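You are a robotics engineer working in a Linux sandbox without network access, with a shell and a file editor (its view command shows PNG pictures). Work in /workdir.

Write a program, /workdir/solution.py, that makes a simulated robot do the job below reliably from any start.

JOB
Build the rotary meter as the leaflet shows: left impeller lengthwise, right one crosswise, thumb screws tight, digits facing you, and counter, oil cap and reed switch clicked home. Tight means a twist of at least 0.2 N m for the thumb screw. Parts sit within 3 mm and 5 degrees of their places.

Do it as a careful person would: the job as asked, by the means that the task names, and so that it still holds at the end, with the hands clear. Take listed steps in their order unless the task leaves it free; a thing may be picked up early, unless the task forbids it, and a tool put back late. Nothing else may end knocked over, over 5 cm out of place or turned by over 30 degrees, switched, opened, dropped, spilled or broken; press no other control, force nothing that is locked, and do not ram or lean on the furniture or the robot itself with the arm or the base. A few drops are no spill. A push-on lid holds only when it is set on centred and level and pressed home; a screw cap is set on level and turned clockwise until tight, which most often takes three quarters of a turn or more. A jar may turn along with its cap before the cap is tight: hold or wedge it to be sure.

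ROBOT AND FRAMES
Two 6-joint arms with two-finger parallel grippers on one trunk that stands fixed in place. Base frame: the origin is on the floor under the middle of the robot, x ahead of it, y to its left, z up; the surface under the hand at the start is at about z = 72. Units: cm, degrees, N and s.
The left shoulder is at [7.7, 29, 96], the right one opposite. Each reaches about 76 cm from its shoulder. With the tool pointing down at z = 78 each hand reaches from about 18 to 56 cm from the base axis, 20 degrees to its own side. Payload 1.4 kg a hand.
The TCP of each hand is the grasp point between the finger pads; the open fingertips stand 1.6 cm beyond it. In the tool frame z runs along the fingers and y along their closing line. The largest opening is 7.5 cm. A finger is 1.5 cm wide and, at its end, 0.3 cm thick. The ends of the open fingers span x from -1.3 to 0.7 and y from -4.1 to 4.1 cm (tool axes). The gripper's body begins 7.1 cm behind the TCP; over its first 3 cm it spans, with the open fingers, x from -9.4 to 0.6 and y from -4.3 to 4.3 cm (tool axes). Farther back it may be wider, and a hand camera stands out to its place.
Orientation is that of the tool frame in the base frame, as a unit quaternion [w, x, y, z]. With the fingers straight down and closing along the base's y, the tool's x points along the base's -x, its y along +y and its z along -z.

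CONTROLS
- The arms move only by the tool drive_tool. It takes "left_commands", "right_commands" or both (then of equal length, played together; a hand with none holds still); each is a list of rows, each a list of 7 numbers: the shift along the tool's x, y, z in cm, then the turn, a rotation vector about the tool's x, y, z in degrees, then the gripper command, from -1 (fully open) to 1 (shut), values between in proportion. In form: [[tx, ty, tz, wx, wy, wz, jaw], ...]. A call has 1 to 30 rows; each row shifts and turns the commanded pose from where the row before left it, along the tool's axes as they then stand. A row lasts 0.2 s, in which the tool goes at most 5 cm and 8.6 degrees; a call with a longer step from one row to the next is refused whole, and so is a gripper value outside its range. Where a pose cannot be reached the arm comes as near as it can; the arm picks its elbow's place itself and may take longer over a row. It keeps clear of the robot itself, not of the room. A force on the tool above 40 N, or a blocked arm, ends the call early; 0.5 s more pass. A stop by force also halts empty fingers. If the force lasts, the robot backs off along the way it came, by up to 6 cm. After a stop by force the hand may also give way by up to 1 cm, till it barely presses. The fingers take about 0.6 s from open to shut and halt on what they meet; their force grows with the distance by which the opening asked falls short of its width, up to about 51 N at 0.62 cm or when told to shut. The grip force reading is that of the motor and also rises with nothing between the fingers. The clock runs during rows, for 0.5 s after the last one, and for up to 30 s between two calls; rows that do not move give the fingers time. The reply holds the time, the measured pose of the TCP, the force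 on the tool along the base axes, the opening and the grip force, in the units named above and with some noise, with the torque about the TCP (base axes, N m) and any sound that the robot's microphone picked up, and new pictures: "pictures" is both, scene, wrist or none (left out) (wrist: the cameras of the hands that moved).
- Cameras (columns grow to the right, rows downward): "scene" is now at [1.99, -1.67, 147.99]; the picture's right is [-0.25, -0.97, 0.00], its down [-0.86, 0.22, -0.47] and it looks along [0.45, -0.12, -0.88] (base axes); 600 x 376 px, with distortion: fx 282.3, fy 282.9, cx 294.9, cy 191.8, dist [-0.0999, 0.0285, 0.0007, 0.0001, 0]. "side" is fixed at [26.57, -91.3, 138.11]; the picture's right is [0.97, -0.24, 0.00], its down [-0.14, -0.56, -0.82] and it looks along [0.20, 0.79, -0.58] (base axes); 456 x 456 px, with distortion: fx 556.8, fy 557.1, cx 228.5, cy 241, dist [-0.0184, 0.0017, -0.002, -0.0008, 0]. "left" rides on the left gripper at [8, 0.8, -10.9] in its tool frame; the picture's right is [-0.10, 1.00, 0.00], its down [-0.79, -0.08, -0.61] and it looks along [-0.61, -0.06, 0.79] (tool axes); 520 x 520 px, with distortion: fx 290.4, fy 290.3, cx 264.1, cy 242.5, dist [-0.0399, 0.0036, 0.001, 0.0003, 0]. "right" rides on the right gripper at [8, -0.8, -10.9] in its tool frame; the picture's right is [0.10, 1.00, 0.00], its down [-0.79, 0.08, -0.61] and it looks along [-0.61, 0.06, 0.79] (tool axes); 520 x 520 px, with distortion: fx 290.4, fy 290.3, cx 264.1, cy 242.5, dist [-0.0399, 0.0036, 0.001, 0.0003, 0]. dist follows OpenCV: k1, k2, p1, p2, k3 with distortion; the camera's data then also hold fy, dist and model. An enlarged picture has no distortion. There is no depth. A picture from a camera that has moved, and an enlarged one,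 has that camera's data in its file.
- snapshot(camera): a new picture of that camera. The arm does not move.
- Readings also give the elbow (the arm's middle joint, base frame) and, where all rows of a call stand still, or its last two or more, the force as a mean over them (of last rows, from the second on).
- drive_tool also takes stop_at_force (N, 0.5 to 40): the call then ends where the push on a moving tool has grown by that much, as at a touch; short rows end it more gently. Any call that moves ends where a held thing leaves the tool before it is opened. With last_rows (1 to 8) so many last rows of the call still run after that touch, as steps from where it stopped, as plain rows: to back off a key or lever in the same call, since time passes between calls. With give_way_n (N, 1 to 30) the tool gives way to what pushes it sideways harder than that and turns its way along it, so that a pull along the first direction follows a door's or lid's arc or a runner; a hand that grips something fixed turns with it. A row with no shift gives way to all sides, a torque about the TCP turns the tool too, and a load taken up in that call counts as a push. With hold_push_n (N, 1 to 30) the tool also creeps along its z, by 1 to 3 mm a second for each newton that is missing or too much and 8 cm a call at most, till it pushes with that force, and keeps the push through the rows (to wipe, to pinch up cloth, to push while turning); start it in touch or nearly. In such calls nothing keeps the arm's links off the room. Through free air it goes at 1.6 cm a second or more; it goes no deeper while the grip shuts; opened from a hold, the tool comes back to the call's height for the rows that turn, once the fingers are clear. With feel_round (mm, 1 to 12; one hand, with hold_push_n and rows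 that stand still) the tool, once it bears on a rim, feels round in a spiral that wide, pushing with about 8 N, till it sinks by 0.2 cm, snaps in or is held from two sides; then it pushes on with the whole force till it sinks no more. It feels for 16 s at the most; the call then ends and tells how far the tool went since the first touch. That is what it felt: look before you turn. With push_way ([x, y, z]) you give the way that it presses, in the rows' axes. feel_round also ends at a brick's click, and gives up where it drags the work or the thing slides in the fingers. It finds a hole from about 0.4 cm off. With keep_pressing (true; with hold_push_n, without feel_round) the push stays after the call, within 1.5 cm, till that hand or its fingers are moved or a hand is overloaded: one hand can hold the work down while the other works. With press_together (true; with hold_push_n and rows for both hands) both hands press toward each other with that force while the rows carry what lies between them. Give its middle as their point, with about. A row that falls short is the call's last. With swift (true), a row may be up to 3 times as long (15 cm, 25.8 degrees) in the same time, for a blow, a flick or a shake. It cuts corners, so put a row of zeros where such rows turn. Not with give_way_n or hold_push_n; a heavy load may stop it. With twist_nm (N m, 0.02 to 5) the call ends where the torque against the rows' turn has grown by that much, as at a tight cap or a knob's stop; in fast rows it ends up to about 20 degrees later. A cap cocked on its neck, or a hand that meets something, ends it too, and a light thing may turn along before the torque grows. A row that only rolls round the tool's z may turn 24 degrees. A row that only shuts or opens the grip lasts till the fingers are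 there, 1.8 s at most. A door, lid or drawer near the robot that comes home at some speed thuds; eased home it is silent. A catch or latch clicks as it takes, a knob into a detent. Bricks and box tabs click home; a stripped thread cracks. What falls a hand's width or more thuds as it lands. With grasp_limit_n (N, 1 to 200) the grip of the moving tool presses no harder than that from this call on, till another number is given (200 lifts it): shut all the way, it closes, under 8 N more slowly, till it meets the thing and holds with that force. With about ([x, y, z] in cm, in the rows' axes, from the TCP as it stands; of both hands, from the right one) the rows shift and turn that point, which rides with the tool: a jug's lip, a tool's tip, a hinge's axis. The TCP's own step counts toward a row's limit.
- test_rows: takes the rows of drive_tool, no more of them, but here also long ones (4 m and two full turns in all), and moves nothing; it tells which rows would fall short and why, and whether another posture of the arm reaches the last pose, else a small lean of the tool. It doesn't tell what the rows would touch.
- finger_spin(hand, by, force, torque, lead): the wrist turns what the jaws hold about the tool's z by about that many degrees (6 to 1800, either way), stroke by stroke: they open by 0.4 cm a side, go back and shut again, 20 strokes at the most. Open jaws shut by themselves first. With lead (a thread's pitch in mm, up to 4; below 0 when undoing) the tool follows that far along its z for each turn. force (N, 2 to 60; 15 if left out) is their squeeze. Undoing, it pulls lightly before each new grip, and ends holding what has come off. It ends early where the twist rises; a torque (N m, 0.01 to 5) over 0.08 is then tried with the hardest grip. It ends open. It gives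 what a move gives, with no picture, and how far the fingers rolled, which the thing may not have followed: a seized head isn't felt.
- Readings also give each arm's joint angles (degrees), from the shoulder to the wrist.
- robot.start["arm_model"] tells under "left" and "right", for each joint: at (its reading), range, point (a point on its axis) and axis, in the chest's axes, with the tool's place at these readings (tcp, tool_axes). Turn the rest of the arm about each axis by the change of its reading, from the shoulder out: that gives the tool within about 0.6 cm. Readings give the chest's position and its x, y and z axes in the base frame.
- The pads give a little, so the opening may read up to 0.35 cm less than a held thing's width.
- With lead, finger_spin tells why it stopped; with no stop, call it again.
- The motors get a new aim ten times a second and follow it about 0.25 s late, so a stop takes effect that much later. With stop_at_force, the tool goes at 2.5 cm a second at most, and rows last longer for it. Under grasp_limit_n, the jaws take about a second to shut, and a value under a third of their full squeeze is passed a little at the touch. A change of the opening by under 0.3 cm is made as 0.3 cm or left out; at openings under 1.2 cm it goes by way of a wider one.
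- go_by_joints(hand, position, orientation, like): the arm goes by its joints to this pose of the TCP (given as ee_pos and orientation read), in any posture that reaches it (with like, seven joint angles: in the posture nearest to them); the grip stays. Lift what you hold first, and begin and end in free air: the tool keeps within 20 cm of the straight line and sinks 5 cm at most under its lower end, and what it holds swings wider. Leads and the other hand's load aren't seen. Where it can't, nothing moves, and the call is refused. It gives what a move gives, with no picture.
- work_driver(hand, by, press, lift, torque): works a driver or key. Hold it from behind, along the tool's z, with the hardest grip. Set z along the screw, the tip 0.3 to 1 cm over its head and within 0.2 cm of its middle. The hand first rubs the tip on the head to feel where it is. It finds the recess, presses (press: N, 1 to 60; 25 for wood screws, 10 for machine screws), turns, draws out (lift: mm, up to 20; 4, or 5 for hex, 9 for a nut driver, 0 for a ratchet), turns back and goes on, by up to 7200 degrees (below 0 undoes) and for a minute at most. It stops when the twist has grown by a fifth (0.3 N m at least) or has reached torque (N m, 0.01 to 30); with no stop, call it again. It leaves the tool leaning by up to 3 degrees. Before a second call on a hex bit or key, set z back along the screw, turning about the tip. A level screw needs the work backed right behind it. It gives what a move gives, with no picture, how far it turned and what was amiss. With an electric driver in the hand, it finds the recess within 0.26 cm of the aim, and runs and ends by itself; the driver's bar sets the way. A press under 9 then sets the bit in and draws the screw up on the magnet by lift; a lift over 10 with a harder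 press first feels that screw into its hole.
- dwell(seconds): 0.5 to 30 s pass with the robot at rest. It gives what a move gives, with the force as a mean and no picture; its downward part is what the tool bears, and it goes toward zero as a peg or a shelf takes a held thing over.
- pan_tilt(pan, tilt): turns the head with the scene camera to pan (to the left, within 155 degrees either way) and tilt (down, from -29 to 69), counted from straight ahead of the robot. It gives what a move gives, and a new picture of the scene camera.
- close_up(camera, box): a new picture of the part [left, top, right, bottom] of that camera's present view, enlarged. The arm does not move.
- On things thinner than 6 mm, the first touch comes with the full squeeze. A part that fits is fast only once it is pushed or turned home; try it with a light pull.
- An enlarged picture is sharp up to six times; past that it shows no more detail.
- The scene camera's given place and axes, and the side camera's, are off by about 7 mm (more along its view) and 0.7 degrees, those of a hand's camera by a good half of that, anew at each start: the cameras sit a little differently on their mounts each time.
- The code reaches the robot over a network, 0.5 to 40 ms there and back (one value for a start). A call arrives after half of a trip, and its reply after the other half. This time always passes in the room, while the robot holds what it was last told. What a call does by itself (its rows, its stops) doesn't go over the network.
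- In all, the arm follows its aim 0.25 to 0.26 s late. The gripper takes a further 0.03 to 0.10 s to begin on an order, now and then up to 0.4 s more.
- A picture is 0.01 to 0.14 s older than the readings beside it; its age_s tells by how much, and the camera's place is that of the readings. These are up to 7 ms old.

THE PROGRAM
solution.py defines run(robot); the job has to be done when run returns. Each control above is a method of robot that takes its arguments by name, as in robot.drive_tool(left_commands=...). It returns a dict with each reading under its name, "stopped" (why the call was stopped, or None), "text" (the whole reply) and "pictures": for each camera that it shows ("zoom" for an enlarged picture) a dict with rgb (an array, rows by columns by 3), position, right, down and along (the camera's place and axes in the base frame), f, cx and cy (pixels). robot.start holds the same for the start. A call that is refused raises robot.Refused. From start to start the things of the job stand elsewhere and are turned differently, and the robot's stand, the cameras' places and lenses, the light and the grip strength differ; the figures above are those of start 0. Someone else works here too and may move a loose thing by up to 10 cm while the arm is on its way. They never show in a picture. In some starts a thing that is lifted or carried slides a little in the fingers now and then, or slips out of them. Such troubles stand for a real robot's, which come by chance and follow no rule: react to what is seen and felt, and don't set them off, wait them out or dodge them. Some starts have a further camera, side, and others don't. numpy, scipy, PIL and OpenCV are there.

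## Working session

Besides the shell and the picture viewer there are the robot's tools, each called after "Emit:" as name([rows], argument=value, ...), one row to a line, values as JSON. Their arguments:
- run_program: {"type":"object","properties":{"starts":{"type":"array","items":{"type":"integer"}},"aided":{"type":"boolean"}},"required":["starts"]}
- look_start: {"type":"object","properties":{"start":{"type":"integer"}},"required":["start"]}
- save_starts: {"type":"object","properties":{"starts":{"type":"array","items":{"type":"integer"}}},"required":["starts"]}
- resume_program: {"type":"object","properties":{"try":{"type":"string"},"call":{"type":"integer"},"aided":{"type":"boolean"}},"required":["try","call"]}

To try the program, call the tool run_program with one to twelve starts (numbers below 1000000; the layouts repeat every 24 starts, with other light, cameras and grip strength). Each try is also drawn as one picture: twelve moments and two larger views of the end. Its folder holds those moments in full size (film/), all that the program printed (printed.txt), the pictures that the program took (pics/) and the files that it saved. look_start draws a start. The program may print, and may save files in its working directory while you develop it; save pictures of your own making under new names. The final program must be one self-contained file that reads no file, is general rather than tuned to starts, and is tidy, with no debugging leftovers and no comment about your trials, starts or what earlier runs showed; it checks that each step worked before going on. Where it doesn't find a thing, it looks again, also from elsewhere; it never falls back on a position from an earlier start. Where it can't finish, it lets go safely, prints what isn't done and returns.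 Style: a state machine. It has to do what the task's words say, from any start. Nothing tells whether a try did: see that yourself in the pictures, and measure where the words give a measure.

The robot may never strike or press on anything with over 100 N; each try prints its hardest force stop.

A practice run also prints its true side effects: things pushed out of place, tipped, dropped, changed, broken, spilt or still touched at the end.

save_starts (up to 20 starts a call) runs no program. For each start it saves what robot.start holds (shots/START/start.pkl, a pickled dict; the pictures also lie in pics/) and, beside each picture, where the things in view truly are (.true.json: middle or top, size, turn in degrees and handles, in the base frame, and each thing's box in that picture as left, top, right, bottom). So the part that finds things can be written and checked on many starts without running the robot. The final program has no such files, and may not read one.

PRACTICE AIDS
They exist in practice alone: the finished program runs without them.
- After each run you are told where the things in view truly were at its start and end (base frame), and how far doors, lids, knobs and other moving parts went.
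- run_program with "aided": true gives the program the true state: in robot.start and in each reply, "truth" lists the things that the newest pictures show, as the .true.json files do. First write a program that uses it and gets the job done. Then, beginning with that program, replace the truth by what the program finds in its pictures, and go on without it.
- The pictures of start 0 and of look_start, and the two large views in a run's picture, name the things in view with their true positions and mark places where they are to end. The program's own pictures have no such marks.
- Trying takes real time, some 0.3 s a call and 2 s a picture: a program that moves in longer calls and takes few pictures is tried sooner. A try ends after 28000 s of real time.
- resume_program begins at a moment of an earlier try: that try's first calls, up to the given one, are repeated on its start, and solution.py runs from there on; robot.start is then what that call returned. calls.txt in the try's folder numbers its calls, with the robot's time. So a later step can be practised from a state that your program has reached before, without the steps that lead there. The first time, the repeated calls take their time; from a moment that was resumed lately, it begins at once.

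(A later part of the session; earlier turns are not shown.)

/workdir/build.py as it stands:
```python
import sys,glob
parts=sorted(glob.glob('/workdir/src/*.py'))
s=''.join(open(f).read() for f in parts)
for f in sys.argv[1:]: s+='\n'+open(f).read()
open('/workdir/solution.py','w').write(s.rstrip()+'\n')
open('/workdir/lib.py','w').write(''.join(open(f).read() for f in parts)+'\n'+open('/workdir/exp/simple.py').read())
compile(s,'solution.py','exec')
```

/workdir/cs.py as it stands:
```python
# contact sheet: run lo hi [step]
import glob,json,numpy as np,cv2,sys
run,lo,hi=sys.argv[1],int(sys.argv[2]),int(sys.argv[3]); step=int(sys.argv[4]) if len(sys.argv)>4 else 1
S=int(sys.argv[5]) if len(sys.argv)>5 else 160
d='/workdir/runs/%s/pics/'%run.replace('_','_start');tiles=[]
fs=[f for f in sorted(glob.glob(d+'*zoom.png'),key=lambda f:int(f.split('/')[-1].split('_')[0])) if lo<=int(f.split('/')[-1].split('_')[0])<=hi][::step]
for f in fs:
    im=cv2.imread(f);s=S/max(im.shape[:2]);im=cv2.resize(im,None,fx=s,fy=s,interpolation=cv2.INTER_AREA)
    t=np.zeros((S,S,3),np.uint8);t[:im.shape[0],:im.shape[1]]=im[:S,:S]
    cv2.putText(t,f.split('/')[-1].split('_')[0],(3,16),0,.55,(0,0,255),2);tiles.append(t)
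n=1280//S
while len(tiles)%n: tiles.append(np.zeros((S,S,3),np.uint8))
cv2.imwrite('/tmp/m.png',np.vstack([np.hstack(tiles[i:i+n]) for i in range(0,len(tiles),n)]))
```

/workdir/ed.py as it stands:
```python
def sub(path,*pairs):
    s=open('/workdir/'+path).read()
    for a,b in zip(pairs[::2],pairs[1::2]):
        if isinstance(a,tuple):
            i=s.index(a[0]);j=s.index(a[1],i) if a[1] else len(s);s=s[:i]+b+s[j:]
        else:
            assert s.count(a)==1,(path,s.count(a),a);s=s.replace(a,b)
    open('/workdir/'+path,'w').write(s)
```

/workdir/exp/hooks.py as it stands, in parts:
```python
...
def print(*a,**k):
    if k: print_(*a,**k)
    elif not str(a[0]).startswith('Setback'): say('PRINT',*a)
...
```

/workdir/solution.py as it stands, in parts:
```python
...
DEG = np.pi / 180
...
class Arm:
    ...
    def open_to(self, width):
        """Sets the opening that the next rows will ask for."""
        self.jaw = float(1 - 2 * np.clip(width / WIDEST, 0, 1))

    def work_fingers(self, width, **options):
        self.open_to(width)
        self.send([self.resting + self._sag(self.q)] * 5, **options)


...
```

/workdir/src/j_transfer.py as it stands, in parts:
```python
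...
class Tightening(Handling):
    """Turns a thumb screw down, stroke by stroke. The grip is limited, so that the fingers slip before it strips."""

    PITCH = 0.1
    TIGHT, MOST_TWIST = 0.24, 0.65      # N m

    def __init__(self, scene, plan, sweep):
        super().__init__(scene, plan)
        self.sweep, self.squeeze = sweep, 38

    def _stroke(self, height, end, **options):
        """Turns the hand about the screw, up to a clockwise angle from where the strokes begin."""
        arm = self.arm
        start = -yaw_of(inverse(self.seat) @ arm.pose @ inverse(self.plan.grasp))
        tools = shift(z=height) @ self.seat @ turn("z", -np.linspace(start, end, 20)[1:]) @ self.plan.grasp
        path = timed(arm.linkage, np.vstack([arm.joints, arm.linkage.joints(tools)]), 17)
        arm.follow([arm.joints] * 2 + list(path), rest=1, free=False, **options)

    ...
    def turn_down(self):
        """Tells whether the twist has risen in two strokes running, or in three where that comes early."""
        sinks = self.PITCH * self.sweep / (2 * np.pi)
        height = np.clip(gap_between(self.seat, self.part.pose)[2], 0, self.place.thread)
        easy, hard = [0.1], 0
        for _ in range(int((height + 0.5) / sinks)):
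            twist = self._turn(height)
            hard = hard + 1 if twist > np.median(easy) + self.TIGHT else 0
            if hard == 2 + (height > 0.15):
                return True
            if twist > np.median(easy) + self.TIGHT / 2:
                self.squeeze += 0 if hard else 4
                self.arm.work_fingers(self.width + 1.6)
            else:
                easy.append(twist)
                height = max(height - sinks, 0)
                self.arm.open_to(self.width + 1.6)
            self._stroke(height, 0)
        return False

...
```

View /tmp/m1.png

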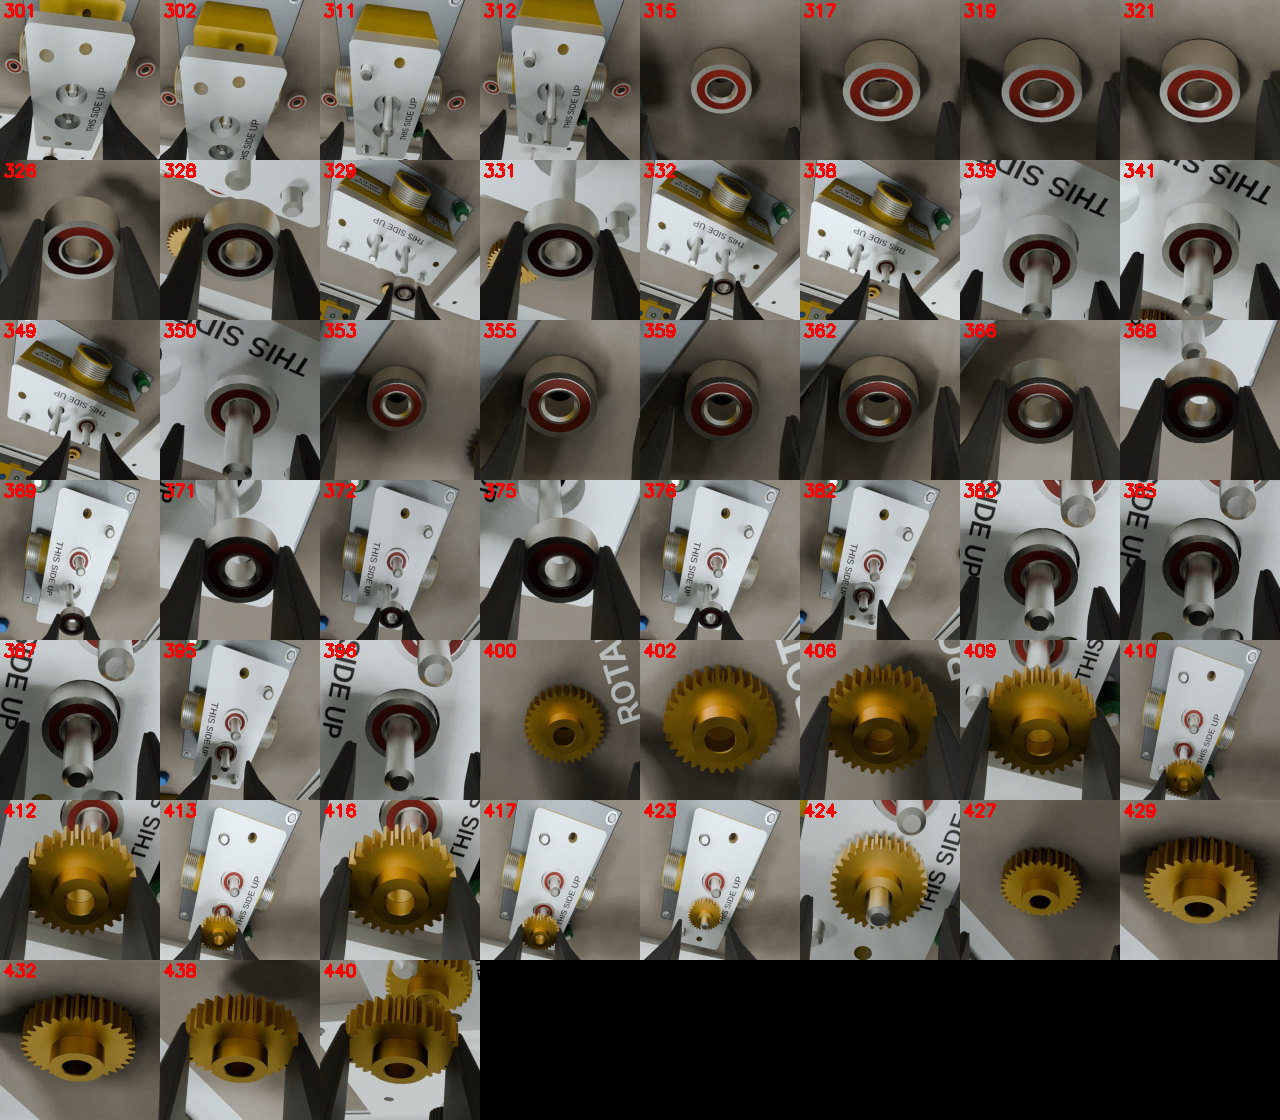

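View /tmp/m2.png

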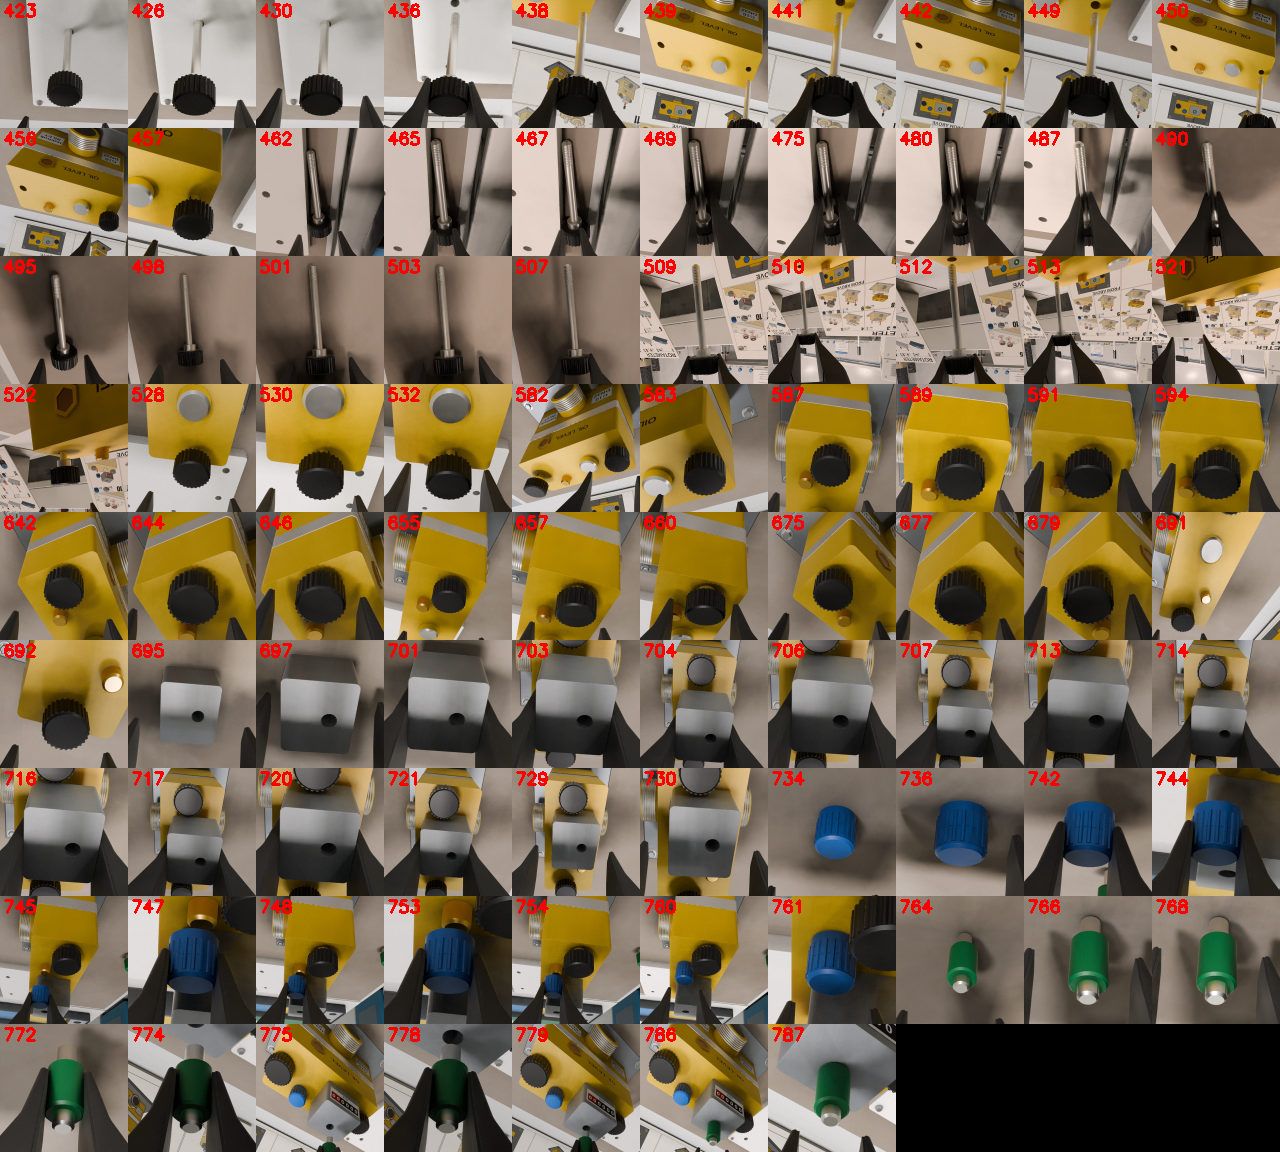

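```bash
cd /workdir; cat > seq.py <<'E'
import sys,itertools
run=sys.argv[1]
L=[l.split() for l in open('/workdir/runs/%s/calls.txt'%run.replace('_','_start'))]
lo=int(sys.argv[2]);hi=int(sys.argv[3]);t=0;out=[]
for n,tt,_,name in L:
    dt=float(tt)-t;t=float(tt)
    if lo<=int(n)<=hi:
        out.append(('[%s]'%n if int(n)%20==0 else '')+('c' if name=='close_up' else 'J' if name=='go_by_joints' else '%.1f'%dt))
print(' '.join(out))
E
python3 seq.py 034_134 540 760; ./py cs.py 034_134 590 830 1 128
```

```text
[540]1.3 c 1.8 1.7 3.0 c 6.9 0.7 c c 1.8 c c 1.5 c c 1.8 3.7 1.2 1.5 [560]2.2 c c 7.3 1.5 J 6.6 2.3 c 2.2 c 2.6 c 2.0 1.5 5.8 5.5 5.8 5.5 5.8 [580]5.5 6.0 5.5 5.8 5.9 5.8 5.6 6.7 5.6 5.5 5.6 6.5 5.6 7.7 5.6 5.7 5.6 5.7 5.6 5.7 [600]5.6 5.8 5.5 5.6 5.5 6.8 5.5 6.8 5.5 5.8 5.6 8.7 1.6 5.3 7.5 1.6 J 2.3 J 4.4 [620]c 2.2 c 2.5 c 2.0 8.1 1.6 5.4 7.8 1.6 J 2.2 J 4.5 c 2.3 c 2.4 c [640]1.6 c 1.7 8.2 1.5 5.2 9.4 1.5 5.2 9.3 1.6 2.3 c c J 5.6 c 2.2 c 2.6 [660]c 1.5 1.4 1.3 1.4 1.3 c 1.6 1.4 c 2.0 5.9 5.4 7.0 5.3 5.6 5.1 7.0 5.3 7.0 [680]5.3 5.6 5.4 5.5 5.4 6.1 5.4 6.5 5.4 6.1 5.4 5.7 5.4 6.2 5.3 5.8 1.3 1.0 1.6 J [700]2.8 J 6.6 2.1 c 2.4 c 2.5 c 1.5 c 1.7 1.5 1.6 5.7 5.4 7.3 5.4 6.9 5.4 [720]6.9 5.4 7.2 5.3 8.4 1.5 5.2 7.7 1.6 5.1 7.2 1.5 2.4 c c J 5.3 c 4.2 c [740]1.6 c 1.8 1.6 1.5 1.8 3.3 c 6.8 1.2 c c 2.0 c c 2.1 c c 2.0 2.0 [760]1.9
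```

View /tmp/m.png

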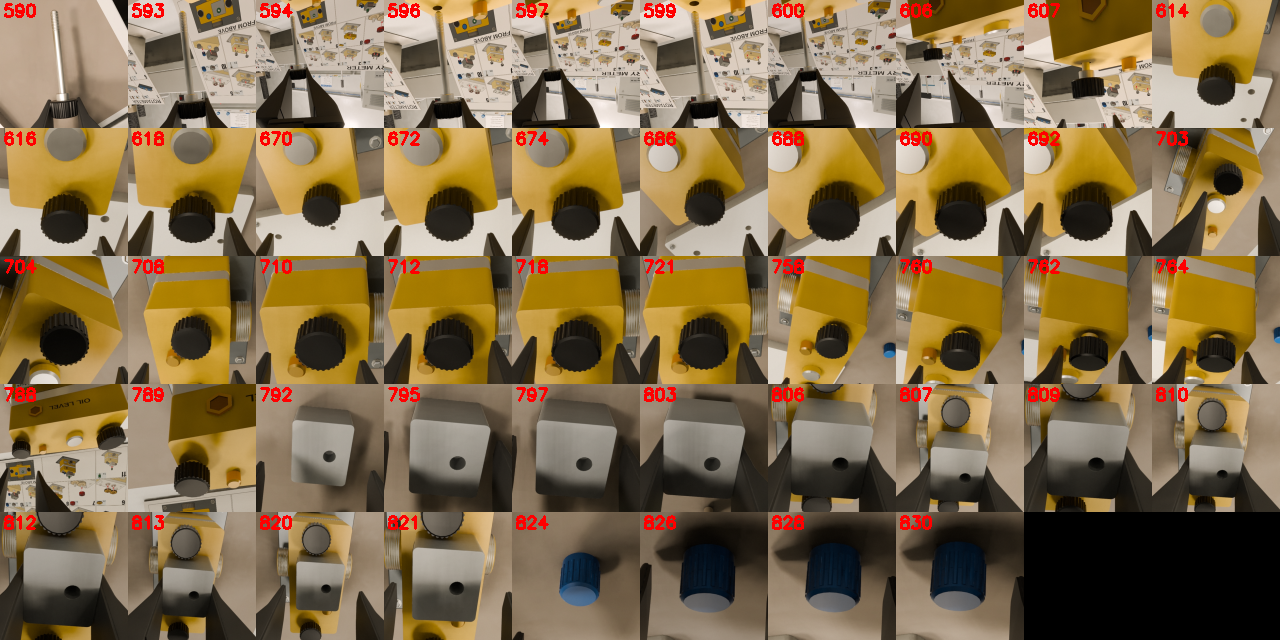

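```bash
cd /workdir; cat > /tmp/s2.py <<'E'
import glob,re
for d in sorted(glob.glob('/workdir/runs/03[24]_start*')):
    L=[l.split() for l in open(d+'/calls.txt')];t=0;s=[]
    for n,tt,_,name in L:
        dt=float(tt)-t;t=float(tt);s.append((name,dt,int(n)))
    # runs of drive_tool between close_ups
    runs=[];cur=[]
    for x in s:
        if x[0]=='close_up':
            if cur: runs.append(cur)
            cur=[]
        else: cur.append(x)
    first=[i for i,r in enumerate(runs) if len(r)>18 and sum(x[1]>3.4 for x in r)>12]
    out=[]
    for r in runs[first[0]:]:
        if sum(x[1]>3.4 for x in r)>=3 or any(a[1]>6 and b[1]<1.7 and c[0]=='go_by_joints' for a,b,c in zip(r,r[1:],r[2:])):
            out.append('(%d)'%len(r)+' '.join('J' if x[0]=='go_by_joints' else '%.1f'%x[1] for x in r[-12:]))
    if any('J' in o for o in out): print(d[-3:],'\n   '+'\n   '.join(o for o in out if 'J' in o))
E
python3 /tmp/s2.py
```

```text
120 
   (10)1.8 5.8 5.3 6.9 1.4 1.5 J 2.7 J 5.5
   (42)6.1 6.0 6.4 7.9 1.5 5.3 4.9 1.5 J 2.3 J 2.7
   (10)1.9 8.3 1.5 5.2 5.8 1.5 J 1.9 J 2.7
123 
   (46)5.5 6.4 5.5 6.5 1.5 5.4 5.2 1.6 J 2.3 J 4.0
   (17)1.5 5.4 8.3 1.5 5.3 7.8 1.5 J 1.9 J 6.6 1.5
125 
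   (54)8.1 1.5 5.4 8.8 1.5 5.4 8.5 1.5 J 2.3 J 6.3
126 
   (26)5.3 6.0 5.7 5.7 5.4 5.7 1.4 1.5 J 1.7 J 6.0
127 
   (43)7.2 5.7 6.8 5.7 7.2 6.2 7.6 1.5 J 2.2 J 5.8
   (46)5.5 6.6 5.5 8.6 1.5 5.3 6.0 1.5 J 2.1 J 3.1
   (16)8.1 1.6 5.1 8.9 1.6 5.1 9.0 1.5 J 2.2 J 4.3
128 
   (43)6.1 5.4 5.9 5.3 5.8 5.3 6.8 1.5 J 2.2 J 4.7
   (24)3.0 1.5 J 2.5 1.8 1.5 J 2.1 3.1 1.5 J 2.3
132 
   (4)7.0 1.3 J 6.1
   (43)6.0 5.5 6.4 5.5 5.6 5.5 7.0 1.6 J 2.4 J 5.9
   (5)8.5 1.2 J 6.6 1.1
134 
   (47)5.5 5.8 5.6 8.7 1.6 5.3 7.5 1.6 J 2.3 J 4.4
   (10)2.0 8.1 1.6 5.4 7.8 1.6 J 2.2 J 4.5
   (34)5.4 6.2 5.3 5.8 1.3 1.0 1.6 J 2.8 J 6.6 2.1
135 
   (44)5.7 5.4 5.9 5.6 6.0 5.5 7.3 1.6 J 2.4 J 5.6
   (5)9.2 0.9 J 6.6 1.8
136 
   (13)1.5 1.5 5.7 5.3 5.6 1.3 1.5 J 2.7 J 6.5 2.3
   (42)5.5 6.2 5.5 8.7 1.5 5.1 7.4 1.6 J 2.5 J 3.1
140 
   (43)6.1 5.3 6.2 6.2 5.9 5.3 7.9 1.6 J 2.3 J 4.2
   (8)1.9 6.8 1.5 J 2.2 J 6.5 1.5
   (14)8.1 1.5 5.2 8.5 1.5 5.1 8.8 1.5 J 1.9 J 3.9
143 
   (45)5.8 5.3 5.8 5.3 5.7 5.3 5.6 1.5 J 2.4 J 3.2
   (5)7.2 4.4 J 6.6 2.7
   (52)9.0 1.5 5.1 6.6 1.5 5.1 5.9 1.5 J 2.3 J 3.9
```

```bash
cd /workdir; cat > /tmp/e.py <<'E'
from ed import sub
sub('src/j_transfer.py',
'''    TIGHT, MOST_TWIST = 0.24, 0.65      # N m
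''','''    TIGHT, MOST_TWIST = 0.24, 0.65      # N m
    SHORT_STROKE = 50 * DEG             # in a longer one the fingers may slide off a head that resists
''',
'''        easy, hard = [0.1], 0
''','''        easy, hard, late = [0.1], 0, max(self.sweep - self.SHORT_STROKE, 0)
        if height < 0.15 and late:
            self._stroke(height, late)
''',
'''                self.arm.work_fingers(self.width + 1.6)
            else:
''','''                self.arm.work_fingers(self.width + 1.6)
                self._stroke(height, late)
            else:
''',
'''                self.arm.open_to(self.width + 1.6)
            self._stroke(height, 0)
''','''                self.arm.open_to(self.width + 1.6)
                self._stroke(height, 0)
''')
E
PYTHONPATH=/workdir python3 /tmp/e.py; python3 build.py; awk 'length>120' solution.py; diff sol_v2.py solution.py; cp solution.py sol_v3.py; ./py -c "import solution"
```

```text
2370a2371
>     SHORT_STROKE = 50 * DEG             # in a longer one the fingers may slide off a head that resists
2401c2402,2404
<         easy, hard = [0.1], 0
---
>         easy, hard, late = [0.1], 0, max(self.sweep - self.SHORT_STROKE, 0)
>         if height < 0.15 and late:
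>             self._stroke(height, late)
2409a2413
>                 self._stroke(height, late)
2414c2418
<             self._stroke(height, 0)
---
>                 self._stroke(height, 0)
```

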